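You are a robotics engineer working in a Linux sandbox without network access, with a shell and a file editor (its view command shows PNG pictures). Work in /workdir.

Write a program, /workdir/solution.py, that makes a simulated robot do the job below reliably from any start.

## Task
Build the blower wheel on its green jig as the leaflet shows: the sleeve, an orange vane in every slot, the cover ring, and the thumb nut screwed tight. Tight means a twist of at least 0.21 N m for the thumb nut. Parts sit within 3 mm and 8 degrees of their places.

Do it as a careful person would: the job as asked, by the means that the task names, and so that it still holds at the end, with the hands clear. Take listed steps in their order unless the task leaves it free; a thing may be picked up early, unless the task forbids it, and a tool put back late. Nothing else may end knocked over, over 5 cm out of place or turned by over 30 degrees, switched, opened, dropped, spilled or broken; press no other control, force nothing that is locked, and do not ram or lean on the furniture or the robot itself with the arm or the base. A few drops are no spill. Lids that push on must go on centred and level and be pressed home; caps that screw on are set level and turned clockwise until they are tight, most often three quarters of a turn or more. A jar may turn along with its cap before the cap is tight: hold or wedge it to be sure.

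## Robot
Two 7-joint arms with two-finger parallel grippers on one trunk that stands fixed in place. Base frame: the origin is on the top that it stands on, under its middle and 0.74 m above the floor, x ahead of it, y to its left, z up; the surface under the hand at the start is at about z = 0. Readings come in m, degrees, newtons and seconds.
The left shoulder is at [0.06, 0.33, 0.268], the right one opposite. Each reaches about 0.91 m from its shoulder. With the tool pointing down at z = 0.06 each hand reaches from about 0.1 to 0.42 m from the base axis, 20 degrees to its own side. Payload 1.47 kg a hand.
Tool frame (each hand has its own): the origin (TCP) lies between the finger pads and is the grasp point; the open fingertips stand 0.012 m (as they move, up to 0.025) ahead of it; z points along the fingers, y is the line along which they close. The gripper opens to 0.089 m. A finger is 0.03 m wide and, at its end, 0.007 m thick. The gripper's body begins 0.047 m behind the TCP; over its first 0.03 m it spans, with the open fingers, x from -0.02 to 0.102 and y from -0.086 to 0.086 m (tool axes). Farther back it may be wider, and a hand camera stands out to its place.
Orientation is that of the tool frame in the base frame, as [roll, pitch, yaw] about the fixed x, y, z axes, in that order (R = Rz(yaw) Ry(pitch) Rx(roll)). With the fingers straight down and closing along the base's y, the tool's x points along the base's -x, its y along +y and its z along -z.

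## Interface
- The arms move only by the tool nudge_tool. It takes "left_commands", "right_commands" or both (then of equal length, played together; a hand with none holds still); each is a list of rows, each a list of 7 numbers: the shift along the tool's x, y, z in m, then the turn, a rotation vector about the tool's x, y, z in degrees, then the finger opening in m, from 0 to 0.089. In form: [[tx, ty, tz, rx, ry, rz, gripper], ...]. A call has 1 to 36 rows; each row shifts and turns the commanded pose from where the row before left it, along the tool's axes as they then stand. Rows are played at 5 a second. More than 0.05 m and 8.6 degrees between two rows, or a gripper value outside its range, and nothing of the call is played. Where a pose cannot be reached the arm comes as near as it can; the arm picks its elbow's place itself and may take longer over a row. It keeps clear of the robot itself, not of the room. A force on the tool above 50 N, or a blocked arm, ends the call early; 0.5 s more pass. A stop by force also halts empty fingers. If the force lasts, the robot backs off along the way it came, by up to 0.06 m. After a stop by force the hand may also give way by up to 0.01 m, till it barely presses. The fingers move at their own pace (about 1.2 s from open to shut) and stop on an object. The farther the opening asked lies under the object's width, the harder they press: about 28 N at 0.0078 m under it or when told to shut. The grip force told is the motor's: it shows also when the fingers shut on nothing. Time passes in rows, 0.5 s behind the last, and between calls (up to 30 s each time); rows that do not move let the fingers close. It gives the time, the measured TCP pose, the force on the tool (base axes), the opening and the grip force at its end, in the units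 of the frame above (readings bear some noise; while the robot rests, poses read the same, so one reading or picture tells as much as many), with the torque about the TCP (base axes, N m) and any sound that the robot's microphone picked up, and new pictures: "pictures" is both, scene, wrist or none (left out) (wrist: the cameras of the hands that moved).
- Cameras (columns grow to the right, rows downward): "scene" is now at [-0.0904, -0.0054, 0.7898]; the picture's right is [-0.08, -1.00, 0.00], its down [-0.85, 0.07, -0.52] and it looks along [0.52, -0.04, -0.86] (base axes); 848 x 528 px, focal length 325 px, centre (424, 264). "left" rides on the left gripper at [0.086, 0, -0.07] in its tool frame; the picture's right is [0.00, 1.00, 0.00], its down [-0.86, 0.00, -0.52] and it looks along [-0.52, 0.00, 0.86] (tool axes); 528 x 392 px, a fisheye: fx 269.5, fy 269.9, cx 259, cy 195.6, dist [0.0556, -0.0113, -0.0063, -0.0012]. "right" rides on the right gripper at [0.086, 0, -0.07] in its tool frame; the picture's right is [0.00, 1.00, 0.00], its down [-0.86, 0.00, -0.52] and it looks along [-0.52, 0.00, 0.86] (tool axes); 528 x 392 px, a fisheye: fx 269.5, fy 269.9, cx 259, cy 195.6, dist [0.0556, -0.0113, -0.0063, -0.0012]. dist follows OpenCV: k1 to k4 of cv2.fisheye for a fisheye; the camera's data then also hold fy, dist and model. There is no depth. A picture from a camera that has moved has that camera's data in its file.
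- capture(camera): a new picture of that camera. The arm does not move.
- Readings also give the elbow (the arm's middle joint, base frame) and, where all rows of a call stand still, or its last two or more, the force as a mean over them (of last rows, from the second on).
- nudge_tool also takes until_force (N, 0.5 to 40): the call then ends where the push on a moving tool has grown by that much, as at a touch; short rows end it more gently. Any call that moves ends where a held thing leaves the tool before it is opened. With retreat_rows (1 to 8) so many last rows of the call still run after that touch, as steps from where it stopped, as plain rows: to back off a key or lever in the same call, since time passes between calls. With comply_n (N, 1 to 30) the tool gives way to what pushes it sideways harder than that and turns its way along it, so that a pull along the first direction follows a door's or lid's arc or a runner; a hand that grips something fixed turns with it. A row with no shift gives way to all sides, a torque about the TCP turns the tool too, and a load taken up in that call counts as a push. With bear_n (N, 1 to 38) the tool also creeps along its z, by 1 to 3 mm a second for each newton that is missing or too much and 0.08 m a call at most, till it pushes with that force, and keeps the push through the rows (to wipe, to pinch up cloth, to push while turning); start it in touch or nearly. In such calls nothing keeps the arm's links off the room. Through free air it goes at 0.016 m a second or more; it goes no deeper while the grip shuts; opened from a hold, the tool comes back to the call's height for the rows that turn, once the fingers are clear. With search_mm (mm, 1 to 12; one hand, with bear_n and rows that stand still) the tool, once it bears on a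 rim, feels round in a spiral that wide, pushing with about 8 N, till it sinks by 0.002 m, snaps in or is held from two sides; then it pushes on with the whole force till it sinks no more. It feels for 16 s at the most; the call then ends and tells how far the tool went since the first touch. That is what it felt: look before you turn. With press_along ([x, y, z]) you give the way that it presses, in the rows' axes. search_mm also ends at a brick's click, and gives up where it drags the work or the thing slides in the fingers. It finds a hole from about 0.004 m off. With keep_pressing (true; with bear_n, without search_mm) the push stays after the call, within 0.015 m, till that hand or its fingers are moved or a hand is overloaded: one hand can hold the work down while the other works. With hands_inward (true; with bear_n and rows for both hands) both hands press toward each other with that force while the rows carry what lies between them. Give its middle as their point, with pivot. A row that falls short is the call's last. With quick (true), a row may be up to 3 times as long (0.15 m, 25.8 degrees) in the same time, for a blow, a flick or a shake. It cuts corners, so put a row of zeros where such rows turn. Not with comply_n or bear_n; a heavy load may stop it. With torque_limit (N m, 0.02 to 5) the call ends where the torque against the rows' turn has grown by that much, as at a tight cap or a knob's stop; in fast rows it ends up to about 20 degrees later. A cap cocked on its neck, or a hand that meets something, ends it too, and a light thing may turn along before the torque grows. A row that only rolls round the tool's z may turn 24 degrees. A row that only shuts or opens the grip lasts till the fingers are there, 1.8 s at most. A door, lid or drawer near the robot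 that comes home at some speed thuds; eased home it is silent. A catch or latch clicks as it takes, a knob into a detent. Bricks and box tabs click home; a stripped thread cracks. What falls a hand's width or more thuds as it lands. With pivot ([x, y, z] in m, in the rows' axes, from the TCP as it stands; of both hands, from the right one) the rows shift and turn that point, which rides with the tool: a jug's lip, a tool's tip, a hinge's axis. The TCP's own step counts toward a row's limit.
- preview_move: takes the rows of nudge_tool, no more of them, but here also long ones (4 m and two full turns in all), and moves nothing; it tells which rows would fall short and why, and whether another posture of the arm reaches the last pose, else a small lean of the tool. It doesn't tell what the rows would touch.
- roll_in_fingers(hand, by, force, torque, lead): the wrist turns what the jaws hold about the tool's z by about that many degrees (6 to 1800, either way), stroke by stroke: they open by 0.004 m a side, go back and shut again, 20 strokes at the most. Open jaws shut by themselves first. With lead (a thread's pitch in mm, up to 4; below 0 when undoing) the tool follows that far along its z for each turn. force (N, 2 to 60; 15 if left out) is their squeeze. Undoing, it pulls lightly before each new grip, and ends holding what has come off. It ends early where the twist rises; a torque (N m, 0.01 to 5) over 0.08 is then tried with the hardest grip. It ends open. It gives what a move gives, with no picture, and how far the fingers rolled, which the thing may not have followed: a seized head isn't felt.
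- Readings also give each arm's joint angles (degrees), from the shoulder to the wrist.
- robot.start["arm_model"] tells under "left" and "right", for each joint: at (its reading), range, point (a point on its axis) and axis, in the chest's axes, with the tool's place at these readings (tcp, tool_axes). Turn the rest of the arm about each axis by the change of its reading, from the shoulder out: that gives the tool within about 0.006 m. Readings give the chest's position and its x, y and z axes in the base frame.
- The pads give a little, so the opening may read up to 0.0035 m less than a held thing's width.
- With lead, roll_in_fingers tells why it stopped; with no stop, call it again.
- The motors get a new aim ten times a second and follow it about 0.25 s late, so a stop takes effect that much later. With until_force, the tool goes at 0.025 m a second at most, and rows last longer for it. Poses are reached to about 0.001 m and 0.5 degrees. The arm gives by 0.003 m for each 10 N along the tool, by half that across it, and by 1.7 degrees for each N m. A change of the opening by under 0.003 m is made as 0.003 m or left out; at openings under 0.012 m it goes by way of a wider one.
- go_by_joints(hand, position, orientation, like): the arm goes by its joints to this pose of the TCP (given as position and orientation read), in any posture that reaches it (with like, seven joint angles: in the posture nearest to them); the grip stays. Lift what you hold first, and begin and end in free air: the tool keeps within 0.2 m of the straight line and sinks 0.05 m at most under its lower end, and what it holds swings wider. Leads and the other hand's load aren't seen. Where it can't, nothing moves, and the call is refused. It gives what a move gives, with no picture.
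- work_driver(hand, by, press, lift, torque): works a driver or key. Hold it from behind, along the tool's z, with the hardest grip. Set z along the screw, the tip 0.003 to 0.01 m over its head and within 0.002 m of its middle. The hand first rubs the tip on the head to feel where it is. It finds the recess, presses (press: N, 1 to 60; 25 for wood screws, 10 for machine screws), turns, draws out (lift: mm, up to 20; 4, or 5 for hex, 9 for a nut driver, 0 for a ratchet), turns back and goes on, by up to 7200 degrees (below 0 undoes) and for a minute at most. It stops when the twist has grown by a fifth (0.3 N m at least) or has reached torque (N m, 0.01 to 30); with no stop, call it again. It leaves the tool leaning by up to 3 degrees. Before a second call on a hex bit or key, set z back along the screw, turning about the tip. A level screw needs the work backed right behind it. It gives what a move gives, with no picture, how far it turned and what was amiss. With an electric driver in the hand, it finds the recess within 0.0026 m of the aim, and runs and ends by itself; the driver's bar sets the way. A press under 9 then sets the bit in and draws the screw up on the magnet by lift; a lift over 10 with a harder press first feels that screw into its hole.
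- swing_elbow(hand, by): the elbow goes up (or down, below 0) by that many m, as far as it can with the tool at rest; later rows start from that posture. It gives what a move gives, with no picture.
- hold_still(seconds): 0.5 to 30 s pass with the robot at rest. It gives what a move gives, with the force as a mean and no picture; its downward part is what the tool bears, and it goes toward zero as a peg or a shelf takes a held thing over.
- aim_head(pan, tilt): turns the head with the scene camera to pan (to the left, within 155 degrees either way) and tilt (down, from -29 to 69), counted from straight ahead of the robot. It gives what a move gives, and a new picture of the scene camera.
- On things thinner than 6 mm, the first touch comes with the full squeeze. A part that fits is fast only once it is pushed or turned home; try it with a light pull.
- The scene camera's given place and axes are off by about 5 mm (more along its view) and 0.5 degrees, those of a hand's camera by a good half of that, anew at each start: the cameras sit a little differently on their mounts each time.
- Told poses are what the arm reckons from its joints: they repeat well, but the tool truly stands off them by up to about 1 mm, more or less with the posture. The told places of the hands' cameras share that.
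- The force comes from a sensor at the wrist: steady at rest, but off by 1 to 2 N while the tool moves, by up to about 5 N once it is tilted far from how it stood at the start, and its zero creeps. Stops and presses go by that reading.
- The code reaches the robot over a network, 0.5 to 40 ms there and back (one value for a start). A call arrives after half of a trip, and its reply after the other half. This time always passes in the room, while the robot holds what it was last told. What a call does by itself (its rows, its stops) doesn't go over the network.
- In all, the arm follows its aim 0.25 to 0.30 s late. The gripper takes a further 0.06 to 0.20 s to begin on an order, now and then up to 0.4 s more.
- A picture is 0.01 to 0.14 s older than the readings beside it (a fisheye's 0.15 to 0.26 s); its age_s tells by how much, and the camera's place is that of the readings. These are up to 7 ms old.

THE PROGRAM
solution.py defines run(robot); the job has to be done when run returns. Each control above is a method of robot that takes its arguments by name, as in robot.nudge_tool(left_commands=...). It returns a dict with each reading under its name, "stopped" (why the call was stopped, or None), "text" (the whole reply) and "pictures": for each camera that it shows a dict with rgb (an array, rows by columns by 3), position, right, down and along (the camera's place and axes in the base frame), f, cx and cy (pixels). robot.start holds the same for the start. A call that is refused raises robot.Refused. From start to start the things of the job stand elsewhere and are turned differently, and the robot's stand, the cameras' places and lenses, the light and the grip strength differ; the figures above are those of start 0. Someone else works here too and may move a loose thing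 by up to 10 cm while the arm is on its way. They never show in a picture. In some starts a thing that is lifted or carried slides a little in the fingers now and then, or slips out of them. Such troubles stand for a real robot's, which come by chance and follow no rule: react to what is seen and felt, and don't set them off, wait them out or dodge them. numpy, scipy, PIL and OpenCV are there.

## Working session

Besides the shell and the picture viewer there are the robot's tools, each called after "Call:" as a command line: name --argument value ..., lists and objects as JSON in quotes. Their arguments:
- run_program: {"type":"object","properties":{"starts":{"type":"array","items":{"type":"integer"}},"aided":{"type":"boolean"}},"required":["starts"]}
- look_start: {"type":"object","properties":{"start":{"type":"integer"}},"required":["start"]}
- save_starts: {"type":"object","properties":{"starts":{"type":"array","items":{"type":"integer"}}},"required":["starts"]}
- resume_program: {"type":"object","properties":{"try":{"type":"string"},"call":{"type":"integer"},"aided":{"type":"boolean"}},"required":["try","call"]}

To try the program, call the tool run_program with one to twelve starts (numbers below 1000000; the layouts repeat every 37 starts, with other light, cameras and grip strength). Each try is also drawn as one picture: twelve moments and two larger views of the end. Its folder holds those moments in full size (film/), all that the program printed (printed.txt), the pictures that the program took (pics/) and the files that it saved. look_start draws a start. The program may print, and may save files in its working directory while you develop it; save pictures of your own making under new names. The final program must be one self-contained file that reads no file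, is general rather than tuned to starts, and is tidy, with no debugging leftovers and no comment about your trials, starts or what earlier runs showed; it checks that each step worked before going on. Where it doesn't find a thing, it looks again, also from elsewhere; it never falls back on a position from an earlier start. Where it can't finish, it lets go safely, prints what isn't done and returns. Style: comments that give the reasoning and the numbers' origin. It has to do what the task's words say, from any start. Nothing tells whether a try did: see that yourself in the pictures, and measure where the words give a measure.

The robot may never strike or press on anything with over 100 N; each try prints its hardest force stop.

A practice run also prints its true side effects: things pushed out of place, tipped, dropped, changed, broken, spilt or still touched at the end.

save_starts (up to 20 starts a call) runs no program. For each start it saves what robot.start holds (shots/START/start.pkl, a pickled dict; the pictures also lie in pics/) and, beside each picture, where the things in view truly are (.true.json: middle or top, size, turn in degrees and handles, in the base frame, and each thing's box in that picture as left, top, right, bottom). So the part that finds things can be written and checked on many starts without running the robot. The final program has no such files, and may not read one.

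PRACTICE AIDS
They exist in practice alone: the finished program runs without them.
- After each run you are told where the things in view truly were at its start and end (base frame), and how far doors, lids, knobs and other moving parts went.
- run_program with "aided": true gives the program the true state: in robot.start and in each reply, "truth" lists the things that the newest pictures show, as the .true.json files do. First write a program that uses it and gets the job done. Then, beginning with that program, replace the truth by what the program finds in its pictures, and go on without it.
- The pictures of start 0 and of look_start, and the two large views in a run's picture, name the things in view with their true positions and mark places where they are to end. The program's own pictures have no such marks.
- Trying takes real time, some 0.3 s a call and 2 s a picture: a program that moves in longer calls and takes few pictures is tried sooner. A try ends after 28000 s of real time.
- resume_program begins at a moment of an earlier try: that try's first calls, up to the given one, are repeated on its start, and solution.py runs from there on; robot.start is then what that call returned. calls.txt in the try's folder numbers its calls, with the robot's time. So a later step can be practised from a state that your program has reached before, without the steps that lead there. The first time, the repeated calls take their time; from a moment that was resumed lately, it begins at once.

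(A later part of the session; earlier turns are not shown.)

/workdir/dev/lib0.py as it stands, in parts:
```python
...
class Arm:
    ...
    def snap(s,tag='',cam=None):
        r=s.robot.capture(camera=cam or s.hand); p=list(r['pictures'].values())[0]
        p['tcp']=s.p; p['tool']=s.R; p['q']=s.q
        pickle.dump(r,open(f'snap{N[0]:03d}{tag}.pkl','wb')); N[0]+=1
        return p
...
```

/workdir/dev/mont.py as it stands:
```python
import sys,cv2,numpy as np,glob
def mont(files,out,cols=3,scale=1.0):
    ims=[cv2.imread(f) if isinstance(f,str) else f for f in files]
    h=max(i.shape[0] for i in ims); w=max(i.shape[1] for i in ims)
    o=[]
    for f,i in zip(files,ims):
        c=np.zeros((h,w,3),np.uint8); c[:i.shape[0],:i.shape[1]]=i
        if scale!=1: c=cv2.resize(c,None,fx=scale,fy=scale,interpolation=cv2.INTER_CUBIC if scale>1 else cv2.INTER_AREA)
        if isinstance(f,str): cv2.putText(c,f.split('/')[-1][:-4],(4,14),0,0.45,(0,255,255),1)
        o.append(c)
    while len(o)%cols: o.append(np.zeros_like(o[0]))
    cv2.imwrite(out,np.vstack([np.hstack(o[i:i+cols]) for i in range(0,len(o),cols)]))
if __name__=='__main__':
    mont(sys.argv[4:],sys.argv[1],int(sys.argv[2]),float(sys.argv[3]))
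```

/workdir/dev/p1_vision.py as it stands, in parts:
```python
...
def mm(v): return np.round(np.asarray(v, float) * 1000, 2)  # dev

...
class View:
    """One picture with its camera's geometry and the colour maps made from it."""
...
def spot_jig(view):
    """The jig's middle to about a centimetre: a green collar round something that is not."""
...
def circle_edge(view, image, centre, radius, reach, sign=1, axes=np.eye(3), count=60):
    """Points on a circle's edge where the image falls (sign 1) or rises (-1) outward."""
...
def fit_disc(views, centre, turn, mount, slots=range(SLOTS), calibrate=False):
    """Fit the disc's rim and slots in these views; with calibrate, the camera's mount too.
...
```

```bash
cd /workdir; cat > dev/t2.py <<'E'
import sys,glob,json,os; os.chdir('/tmp'); sys.path.insert(0,'/workdir/dev')
from p1_vision import *
os.chdir('/workdir')
def pics(s,tag): return [list(pickle.load(open(f,'rb'))['pictures'].values())[0] for f in sorted(glob.glob(f'runs/009_start{s}/snap[0-9][0-9][0-9]{tag}.pkl'))]
for s in (1,4,8):
    sc=View(pics(s,'scene')[0]); jig=spot_jig(sc)
    for name,P in (('d',pics(s,'d')),('d+s',pics(s,'d')+pics(s,'s')[:2]),('all',pics(s,'d')+pics(s,'s')[:2]+pics(s,'ring')+pics(s,'sleeve'))):
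        c,turn,mount=jig,0,np.zeros(6)
        for it in range(3):
            c,turn,mount,share=fit_disc([View(p) for p in P],c,turn,mount,calibrate=True); print(s,name,'disc',mm(c),round(turn,2),mm(mount[:3]),np.degrees(mount[3:]).round(2),round(share,2))
        for p in P:
            r=fit_disc([View(p)],c,turn,mount); print('   ',mm(r[0]-c)[:2],round(r[1],2),round(r[3],2),end='')
        print()
E
python3 dev/t2.py
```

```text
1 d disc [ 274.88 -224.75   25.  ] 0.17 [-0.81  0.4  -2.32] [-0.06  0.12 -0.41] 0.81
1 d disc [ 274.88 -224.75   25.  ] 0.17 [-0.81  0.39 -2.32] [-0.06  0.12 -0.41] 0.81
1 d disc [ 274.88 -224.75   25.  ] 0.16 [-0.8   0.39 -2.33] [-0.06  0.12 -0.4 ] 0.81
    [ 0.15 -0.06] 0.23 0.92    [-0.28 -0.1 ] 0.18 0.88    [0.02 0.11] 0.1 0.9    [ 0.   -0.04] 0.4 0.68
1 d+s disc [ 274.85 -224.73   25.  ] -0.08 [-0.89  0.23 -2.36] [-0.11  0.09 -0.15] 0.75
1 d+s disc [ 274.85 -224.73   25.  ] -0.06 [-0.86  0.25 -2.35] [-0.1   0.09 -0.17] 0.74
1 d+s disc [ 274.85 -224.73   25.  ] -0.1 [-0.89  0.23 -2.37] [-0.11  0.09 -0.14] 0.75
    [ 0.18 -0.12] -0.04 0.9    [-0.18 -0.12] -0.09 0.87    [0.07 0.15] -0.16 0.88    [-0.15 -0.01] 0.13 0.67    [-0.12  0.19] 0.34 0.68    [ 0.42 -0.03] 0.74 0.74
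1 all disc [ 274.88 -224.73   25.  ] -0.1 [-0.76  0.15 -2.4 ] [-0.13  0.06 -0.13] 0.67
1 all disc [ 274.89 -224.74   25.  ] -0.1 [-0.78  0.23 -2.39] [-0.11  0.06 -0.13] 0.66
1 all disc [ 274.89 -224.74   25.  ] -0.09 [-0.76  0.23 -2.39] [-0.1   0.06 -0.14] 0.66
    [ 0.16 -0.13] -0.04 0.9    [-0.21 -0.07] -0.11 0.88    [0.   0.18] -0.18 0.88    [-0.15  0.02] 0.12 0.66    [-0.12  0.27] 0.39 0.66    [0.45 0.09] 0.82 0.76    [-0.13 -0.26] -0.07 0.44    [ 0.11 -0.32] 0.04 0.62
4 d disc [ 275.16 -175.02   25.  ] -1.37 [ 1.63  3.19 -0.1 ] [-0.23 -0.93  0.79] 0.74
4 d disc [ 275.2  -175.02   25.  ] -1.39 [ 1.81  3.2  -0.11] [-0.22 -0.98  0.79] 0.72
4 d disc [ 275.21 -175.01   25.  ] -1.3 [ 1.62  3.22 -0.11] [-0.21 -0.9   0.73] 0.72
    [0.01 0.11] -1.29 0.94    [ 0.13 -0.17] -1.36 0.9    [-0.73  0.05] -1.31 0.6    [0.01 0.01] -1.14 0.71
4 d+s disc [ 275.31 -175.04   25.  ] -0.09 [ 0.07  2.83 -0.24] [-0.33 -0.19 -0.25] 0.62
4 d+s disc [ 275.32 -175.03   25.  ] -0.06 [ 0.09  2.87 -0.25] [-0.31 -0.19 -0.26] 0.62
4 d+s disc [ 275.31 -175.04   25.  ] -0.05 [ 0.03  2.85 -0.24] [-0.32 -0.17 -0.27] 0.64
    [-0.12  0.15] -0.07 0.91    [ 0.02 -0.15] -0.17 0.91    [-0.96  0.1 ] -0.13 0.62    [0.43 0.18] 0.08 0.64    [ 0.62 -0.81] 0.51 0.48    [ 0.22 -0.04] 0.81 0.68
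4 all disc [ 275.31 -175.03   25.  ] 0.0 [ 0.17  3.03 -0.23] [-0.26 -0.19 -0.32] 0.56
4 all disc [ 275.32 -175.05   25.  ] -0.01 [ 0.18  3.01 -0.25] [-0.27 -0.19 -0.33] 0.56
4 all disc [ 275.32 -175.03   25.  ] 0.02 [ 0.2   2.98 -0.25] [-0.28 -0.19 -0.35] 0.55
    [-0.09  0.13] 0.05 0.92    [ 0.03 -0.12] -0.11 0.91    [-1.01  0.1 ] -0.06 0.62    [0.52 0.16] 0.16 0.64    [ 0.36 -0.52] 0.55 0.56    [0.35 0.02] 0.89 0.68    [0.24 0.29] -0.18 0.43    [-1.37  0.86] 0.3 0.49
8 d disc [ 273.99 -225.43   25.  ] -0.43 [-0.94  0.91 -5.1 ] [ 0.06 -0.14  0.29] 0.85
8 d disc [ 273.98 -225.43   25.  ] -0.43 [-0.96  0.94 -5.08] [ 0.07 -0.13  0.28] 0.85
8 d disc [ 273.98 -225.43   25.  ] -0.43 [-0.92  0.94 -5.09] [ 0.07 -0.15  0.29] 0.85
    [-0.06  0.11] -0.36 0.92    [ 0.23 -0.08] -0.47 0.93    [-0.11 -0.04] -0.51 0.93    [0.01 0.06] -0.22 0.67
8 d+s disc [ 274.06 -225.47   25.  ] 0.14 [-1.53  0.87 -5.05] [ 0.04  0.14 -0.2 ] 0.72
8 d+s disc [ 274.06 -225.46   25.  ] 0.14 [-1.47  0.78 -5.07] [ 0.01  0.13 -0.21] 0.73
8 d+s disc [ 274.05 -225.46   25.  ] 0.09 [-1.57  0.7  -5.09] [-0.01  0.15 -0.16] 0.73
    [-0.18  0.16] 0.21 0.93    [ 0.09 -0.12] 0.04 0.93    [-0.11 -0.07] 0.02 0.92    [0.17 0.14] 0.31 0.66    [ 0.55 -0.59] 1.31 0.57    [0.42 0.19] 1.12 0.56
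8 all disc [ 274.11 -225.44   25.  ] 0.07 [-1.44  0.73 -5.08] [-0.    0.11 -0.14] 0.64
8 all disc [ 274.11 -225.44   25.  ] 0.07 [-1.45  0.76 -5.07] [ 0.01  0.1  -0.13] 0.64
8 all disc [ 274.09 -225.44   25.  ] 0.07 [-1.48  0.85 -5.07] [ 0.03  0.11 -0.12] 0.65
    [-0.21  0.14] 0.14 0.92    [ 0.04 -0.13] 0.0 0.93    [-0.16 -0.09] -0.03 0.92    [0.1  0.07] 0.24 0.64    [ 0.93 -0.53] 1.28 0.58    [0.31 0.27] 0.96 0.59    [ 0.36 -0.03] 0.24 0.47    [0.38 0.04] 0.18 0.38
```

```bash
cd /workdir; python3 - <<'E'
import pickle,glob,numpy as np
np.set_printoptions(suppress=True,precision=4,linewidth=200)
for s in (1,4,8):
    for f in sorted(glob.glob(f'runs/009_start{s}/snap*.pkl')):
        p=list(pickle.load(open(f,'rb'))['pictures'].values())[0]
        print(s,f[-14:],p['tcp'],p['q'],p.get('age_s'))
E
cat runs/009_start4/calls.txt | head -30; cat runs/009_start4/printed.txt | head -24
```

```text
1 ap000scene.pkl [ 0.0683 -0.7304  0.3049] [-87.  -15.3  -1.6 120.1  -0.4  75.2  91.6] 0.027
1 1/snap001s.pkl [ 0.3598 -0.3998  0.2493] [-25.8 -33.9  10.6 143.4   6.2  70.  -19. ] 0.196
1 1/snap002s.pkl [ 0.3497 -0.1894  0.2511] [-15.3 -36.9  33.6 140.1  20.5  73.2   6.5] 0.221
1 1/snap003s.pkl [0.35   0.0304 0.2496] [-27.7  -9.4  75.2 115.6   9.9  67.   43.2] 0.225
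1 1/snap004d.pkl [ 0.2451 -0.2249  0.1249] [  1.5 -56.6  32.4 172.3  30.2  63.    5.9] 0.197
1 1/snap005d.pkl [ 0.2747 -0.2556  0.1247] [ 11.  -45.4   9.2 171.2   8.2  54.2 -76.8] 0.222
1 1/snap006d.pkl [ 0.3051 -0.2252  0.1249] [  32.   -33.5   -9.5  164.8   -7.3   48.7 -151.5] 0.214
1 1/snap007d.pkl [ 0.2743 -0.2251  0.0749] [ 16.7 -31.7  12.1 173.5  10.8  38.3 -71.5] 0.223
1 1/snap008v.pkl [ 0.2533 -0.4056  0.1597] [-30.3 -56.6   9.4 170.    8.4  66.3  -7.4] 0.209
1 p009sleeve.pkl [ 0.4061 -0.1861  0.1265] [ 11.4  -9.4  11.1 145.2   2.7  44.1 -89.5] 0.225
1 nap010ring.pkl [ 0.3469 -0.0415  0.1249] [ 17.7  -3.6  27.4 139.1   2.7  43.9 -67.2] 0.208
1 snap011nut.pkl [ 0.1643 -0.499   0.1259] [-55.7 -56.2  -3.3 175.8  -3.1  60.1   2.2] 0.225
4 ap000scene.pkl [ 0.0678 -0.7306  0.2655] [-89.1 -14.6   0.2 125.9   0.   68.6  91.1] 0.043
4 4/snap001s.pkl [ 0.3606 -0.4002  0.2498] [-28.3 -33.8  12.8 143.    7.3  70.4 -20. ] 0.247
4 4/snap002s.pkl [ 0.3493 -0.1895  0.2508] [-17.2 -38.2  35.  140.3  21.9  73.5   5.2] 0.225
4 4/snap003s.pkl [0.3502 0.0299 0.25  ] [-31.7 -12.2  77.9 115.3  12.9  67.8  41.1] 0.246
4 4/snap004d.pkl [ 0.2455 -0.1753  0.1241] [  2.3 -50.1  41.1 167.1  35.5  60.3  12.1] 0.224
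4 4/snap005d.pkl [ 0.2756 -0.2052  0.1257] [ 13.4 -40.2  18.6 167.6  15.4  51.8 -72.2] 0.238
4 4/snap006d.pkl [ 0.3049 -0.1751  0.1241] [  30.   -27.1    2.7  160.9    1.4   46.2 -148.5] 0.228
4 4/snap007d.pkl [ 0.2748 -0.1747  0.0746] [ 15.9 -25.6  24.  168.4  17.1  36.5 -66.2] 0.24
4 4/snap008v.pkl [ 0.2575 -0.3637  0.1604] [-24.1 -59.6  14.8 170.4  13.4  68.9 -11.6] 0.231
4 p009sleeve.pkl [ 0.1212 -0.1401  0.1255] [ 36.5 -67.   40.5 173.2  38.8  72.  -31.1] 0.246
4 nap010ring.pkl [ 0.2407 -0.006   0.124 ] [  5.3 -16.3  55.4 145.2  19.1  46.1 -14.8] 0.229
4 snap011nut.pkl [ 0.4995 -0.3852  0.1259] [  -5.6    2.9   -1.7  131.8    0.5   44.9 -117.3] 0.223
8 ap000scene.pkl [ 0.0682 -0.7301  0.3239] [-86.8 -15.2  -1.7 116.9  -0.5  78.5  91.5] 0.106
8 8/snap001s.pkl [ 0.3602 -0.4001  0.2498] [-25.7 -33.5  10.6 143.    6.   70.4 -18.9] 0.245
8 8/snap002s.pkl [ 0.35   -0.1901  0.2506] [-15.  -37.4  33.3 140.6  20.7  72.8   6.3] 0.232
8 8/snap003s.pkl [0.3506 0.0303 0.2495] [-27.8  -8.9  75.5 115.5   9.1  67.1  44.1] 0.229
8 8/snap004d.pkl [ 0.2444 -0.2245  0.1247] [  1.1 -56.9  33.2 172.2  30.6  63.4   6. ] 0.249
8 8/snap005d.pkl [ 0.2755 -0.2555  0.1252] [ 11.6 -45.    8.1 171.    7.6  54.2 -77. ] 0.234
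8 8/snap006d.pkl [ 0.3052 -0.2249  0.1253] [  31.3  -33.7   -8.8  164.9   -6.7   48.5 -151.8] 0.253
8 8/snap007d.pkl [ 0.2748 -0.2252  0.0747] [ 16.  -31.8  13.4 173.6  11.2  38.1 -71.5] 0.231
8 8/snap008v.pkl [ 0.2526 -0.4059  0.1603] [-30.9 -56.3   9.4 169.7   8.6  66.7  -7.6] 0.227
8 p009sleeve.pkl [ 0.4439 -0.2805  0.1249] [   5.    -6.9    2.5  143.1    0.1   43.5 -102.5] 0.243
8 nap010ring.pkl [ 0.2348 -0.0595  0.1267] [ 14.1 -27.   43.8 154.1  25.1  48.8 -19.8] 0.227
8 snap011nut.pkl [ 0.1848 -0.1744  0.1248] [ 23.3 -62.   32.8 174.1  31.2  66.9 -24.3] 0.245
1 4.6 s nudge_tool
2 4.6 s capture
3 10.5 s nudge_tool
4 10.5 s capture
5 12.7 s nudge_tool
6 12.7 s capture
7 14.8 s nudge_tool
8 14.8 s capture
9 17.1 s nudge_tool
10 17.1 s capture
11 20.5 s nudge_tool
12 20.5 s capture
13 23.8 s nudge_tool
14 23.8 s capture
15 26.8 s nudge_tool
16 28.1 s nudge_tool
17 28.1 s capture
18 29.2 s nudge_tool
19 33.4 s nudge_tool
20 33.4 s capture
21 37.5 s nudge_tool
22 37.5 s capture
23 41.9 s nudge_tool
24 41.9 s capture
25 46.8 s nudge_tool
26 46.8 s capture
t=4.6 p=[0.2501 0.4495 0.3411] e=[ 0.1 -0.5  1.1] ea=[-0.  0. -0.] F=[ 0.1  0.1 -0.1] T=[-0.01  0.   -0.01] op=0.089 gf=0.1 
t=10.5 p=[ 0.3606 -0.4002  0.2498] e=[ 0.6 -0.2 -0.2] ea=[-0.2  0.2  0. ] F=[-0.2  0.   0.2] T=[ 0.   -0.02  0.  ] op=0.089 gf=0.0 
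t=12.7 p=[ 0.3493 -0.1895  0.2508] e=[-0.7  0.5  0.8] ea=[ 0.2 -0.1 -0.1] F=[0.4 0.  0. ] T=[0.   0.05 0.01] op=0.089 gf=0.2 
t=14.8 p=[0.3502 0.0299 0.25  ] e=[ 0.2 -0.1  0. ] ea=[ 0.   0.1 -0.1] F=[ 0.3  0.3 -0.1] T=[-0.04  0.04  0.  ] op=0.089 gf=0.0 
t=17.1 p=[ 0.2455 -0.1753  0.1241] e=[ 0.5 -0.3 -0.9] ea=[ 0.   0.1 -0.1] F=[-0.1  0.2 -0.1] T=[-0.02 -0.02  0.  ] op=0.089 gf=0.0 
t=20.5 p=[ 0.2756 -0.2052  0.1257] e=[ 0.6 -0.2  0.7] ea=[ 0.3 -0.2  0.4] F=[ 0.1  0.2 -0.3] T=[-0.02  0.02  0.  ] op=0.089 gf=0.0 
t=23.8 p=[ 0.3049 -0.1751  0.1241] e=[-0.1 -0.1 -0.9] ea=[-0.2 -0.1 -0.1] F=[0.1 0.3 0.1] T=[-0.04  0.02  0.  ] op=0.089 gf=0.0 
t=26.8 p=[ 0.2746 -0.1751  0.126 ] e=[-0.4 -0.1  1. ] ea=[-0.2  0.1 -0.1] F=[ 0.1  0.1 -0.1] T=[-0.01  0.02  0.01] op=0.089 gf=0.1 
t=28.1 p=[ 0.2748 -0.1747  0.0746] e=[-0.2  0.3 -0.4] ea=[-0.1 -0.   0.1] F=[ 0.   0.1 -0.1] T=[-0.01  0.01  0.  ] op=0.089 gf=0.0 
t=29.2 p=[ 0.2746 -0.1751  0.1604] e=[-0.4 -0.1  0.4] ea=[ 0.4 -0.2 -0. ] F=[-0.3  0.1 -0.4] T=[-0.02 -0.04  0.  ] op=0.089 gf=0.0 
t=33.4 p=[ 0.2575 -0.3637  0.1604] e=[0.5 0.6 0.4] ea=[-0.3  0.1  0.1] F=[-0.1  0.2  0.1] T=[-0.03 -0.02  0.  ] op=0.089 gf=0.1 
t=37.5 p=[ 0.1212 -0.1401  0.1255] e=[ 0.2 -0.6  0.5] ea=[ 0.1 -0.3 -0. ] F=[0.4 0.1 0. ] T=[-0.01  0.06  0.01] op=0.089 gf=0.1 
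t=41.9 p=[ 0.2407 -0.006   0.124 ] e=[ 0.2 -0.1 -1. ] ea=[-0.1  0.4  0. ] F=[-0.2  0.2  0.1] T=[-0.03 -0.03  0.  ] op=0.089 gf=0.1 
t=46.8 p=[ 0.4995 -0.3852  0.1259] e=[-0.2 -0.6  0.9] ea=[ 0.2 -0.3 -0.3] F=[-0.2  0.3 -0.3] T=[-0.04 -0.03  0.01] op=0.089 gf=0.0 
END [  -5.6    2.9   -1.7  131.8    0.5   44.9 -117.3]
```

```bash
cd /workdir; cat > dev/t2.py <<'E'
import sys,glob,json,os; os.chdir('/tmp'); sys.path.insert(0,'/workdir/dev')
from p1_vision import *
os.chdir('/workdir')
def pics(s,tag): return [list(pickle.load(open(f,'rb'))['pictures'].values())[0] for f in sorted(glob.glob(f'runs/009_start{s}/snap[0-9][0-9][0-9]{tag}.pkl'))]
s=4
P=pics(s,'d')+pics(s,'s')[:2]
c,turn,mount,share=fit_disc([View(p) for p in P],spot_jig(View(pics(s,'scene')[0])),0,np.zeros(6),calibrate=True)
for p in P:
    v=View(p,mount); e=circle_edge(v,v.light,c,0.075,0.003,count=24)
    print(np.round(mm(np.linalg.norm(e-c,axis=1)-0.075),1))
    Rt=p['tool']; print('    cam in tool',mm(Rt.T@(v.told_origin-p['tcp'])),np.degrees(Rotation.from_matrix(Rt.T@v.told_axes).as_euler('xyz')).round(2))
st=pickle.load(open('shots/4/start.pkl','rb')); print(st['arm_model']['right'])
E
python3 dev/t2.py
```

```text
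[ 0.  -0.2  0.   0.   0.1  0.   0.3  0.2  0.2  0.4  0.3  0.2 -0.  -0.   0.1 -0.1 -0.2 -0.2 -0.2 -0.2 -0.1  0.  -0.1 -0.2]
    cam in tool [ 86.18  -0.05 -68.85] [-31.16  -0.01  90.05]
[ 0.   0.1 -0.  -0.  -0.  -0.1 -0.2 -0.2 -0.2 -0.1 -0.2 -0.1 -0.  -0.1  0.1  0.1  0.1  0.2 -0.   0.2  0.1 -0.2 -0.1]
    cam in tool [ 86.47  -0.06 -68.75] [-31.19  -0.09  90.04]
[-1.9 -2.1 -1.9 -1.7 -1.2 -1.1 -0.6 -0.2  0.1  0.4  0.6  0.7  0.9  0.7  0.7  0.5  0.3  0.  -0.2 -0.5 -0.9 -1.1 -1.4 -1.8]
    cam in tool [ 86.48   0.21 -69.15] [-31.06  -0.03  90.07]
[ 0.7  0.4  0.5  0.4  0.4  0.2  0.3  0.2 -0.  -0.1 -0.2 -0.4 -0.3  0.2  0.1 -0.1  0.3  0.5  0.4]
    cam in tool [ 86.18   0.05 -68.95] [-31.13  -0.03  90.1 ]
[ 0.9  0.5  0.3  0.3 -1.1  0.8 -0.8  0.3  1.  -1.  -0.8 -0.3 -0.1 -0.   0.8  0.2  0.1  1.4  0.8  2.   1. ]
    cam in tool [ 86.16   0.14 -69.  ] [-31.16  -0.02  90.12]
[ 1.2  0.4  0.4  0.5  0.1 -0.2 -0.2 -0.1  0.2  0.3  0.4  0.7 -0.   0.6 -0.3  0.1 -0.   0.  -0.2  0.2  0.2  0.6  0.6  0. ]
    cam in tool [ 86.22   0.01 -68.85] [-31.14   0.02  90.05]
{'at': [-89.09, -14.55, 0.2, 125.92, 0.03, 68.57, 91.11], 'range': [[-175.0, 175.0], [-116.0, 118.0], [-175.0, 175.0], [-3.0, 181.0], [-175.0, 175.0], [-95.0, 178.0], [-175.0, 175.0]], 'point': [[0.06, -0.33, 0.0], [0.06, -0.33, 0.0], [0.0588, -0.2564, 0.2836], [0.0598, -0.3072, 0.2968], [0.0664, -0.6543, 0.2442], [0.0664, -0.6543, 0.2442], [0.0679, -0.7304, 0.1473]], 'axis': [[0.0, 0.0, 1.0], [0.9999, 0.0159, 0.0], [-0.004, 0.2513, 0.9679], [0.9998, 0.0192, -0.0009], [0.0176, -0.9311, -0.3643], [0.9998, 0.019, -0.0004], [-0.0003, -0.0011, -1.0]], 'slides': [False, False, False, False, False, False, False], 'tcp': [0.0678, -0.7306, -0.0025], 'tool_axes': [[-1.0, 0.0004, 0.0003], [0.0004, 1.0, -0.0011], [-0.0003, -0.0011, -1.0]]}
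```

```bash
cd /workdir; python3 - <<'E'
import cv2,sys
sys.path.insert(0,'dev')
from mont import mont
mont([cv2.imread(f'runs/008_start0/pics/{n}_right.png')[130:392,170:360] for n in ('056','058','062','064','072','075')],'/tmp/m.png',3,2.6)
E
```

```text
(no output)
```

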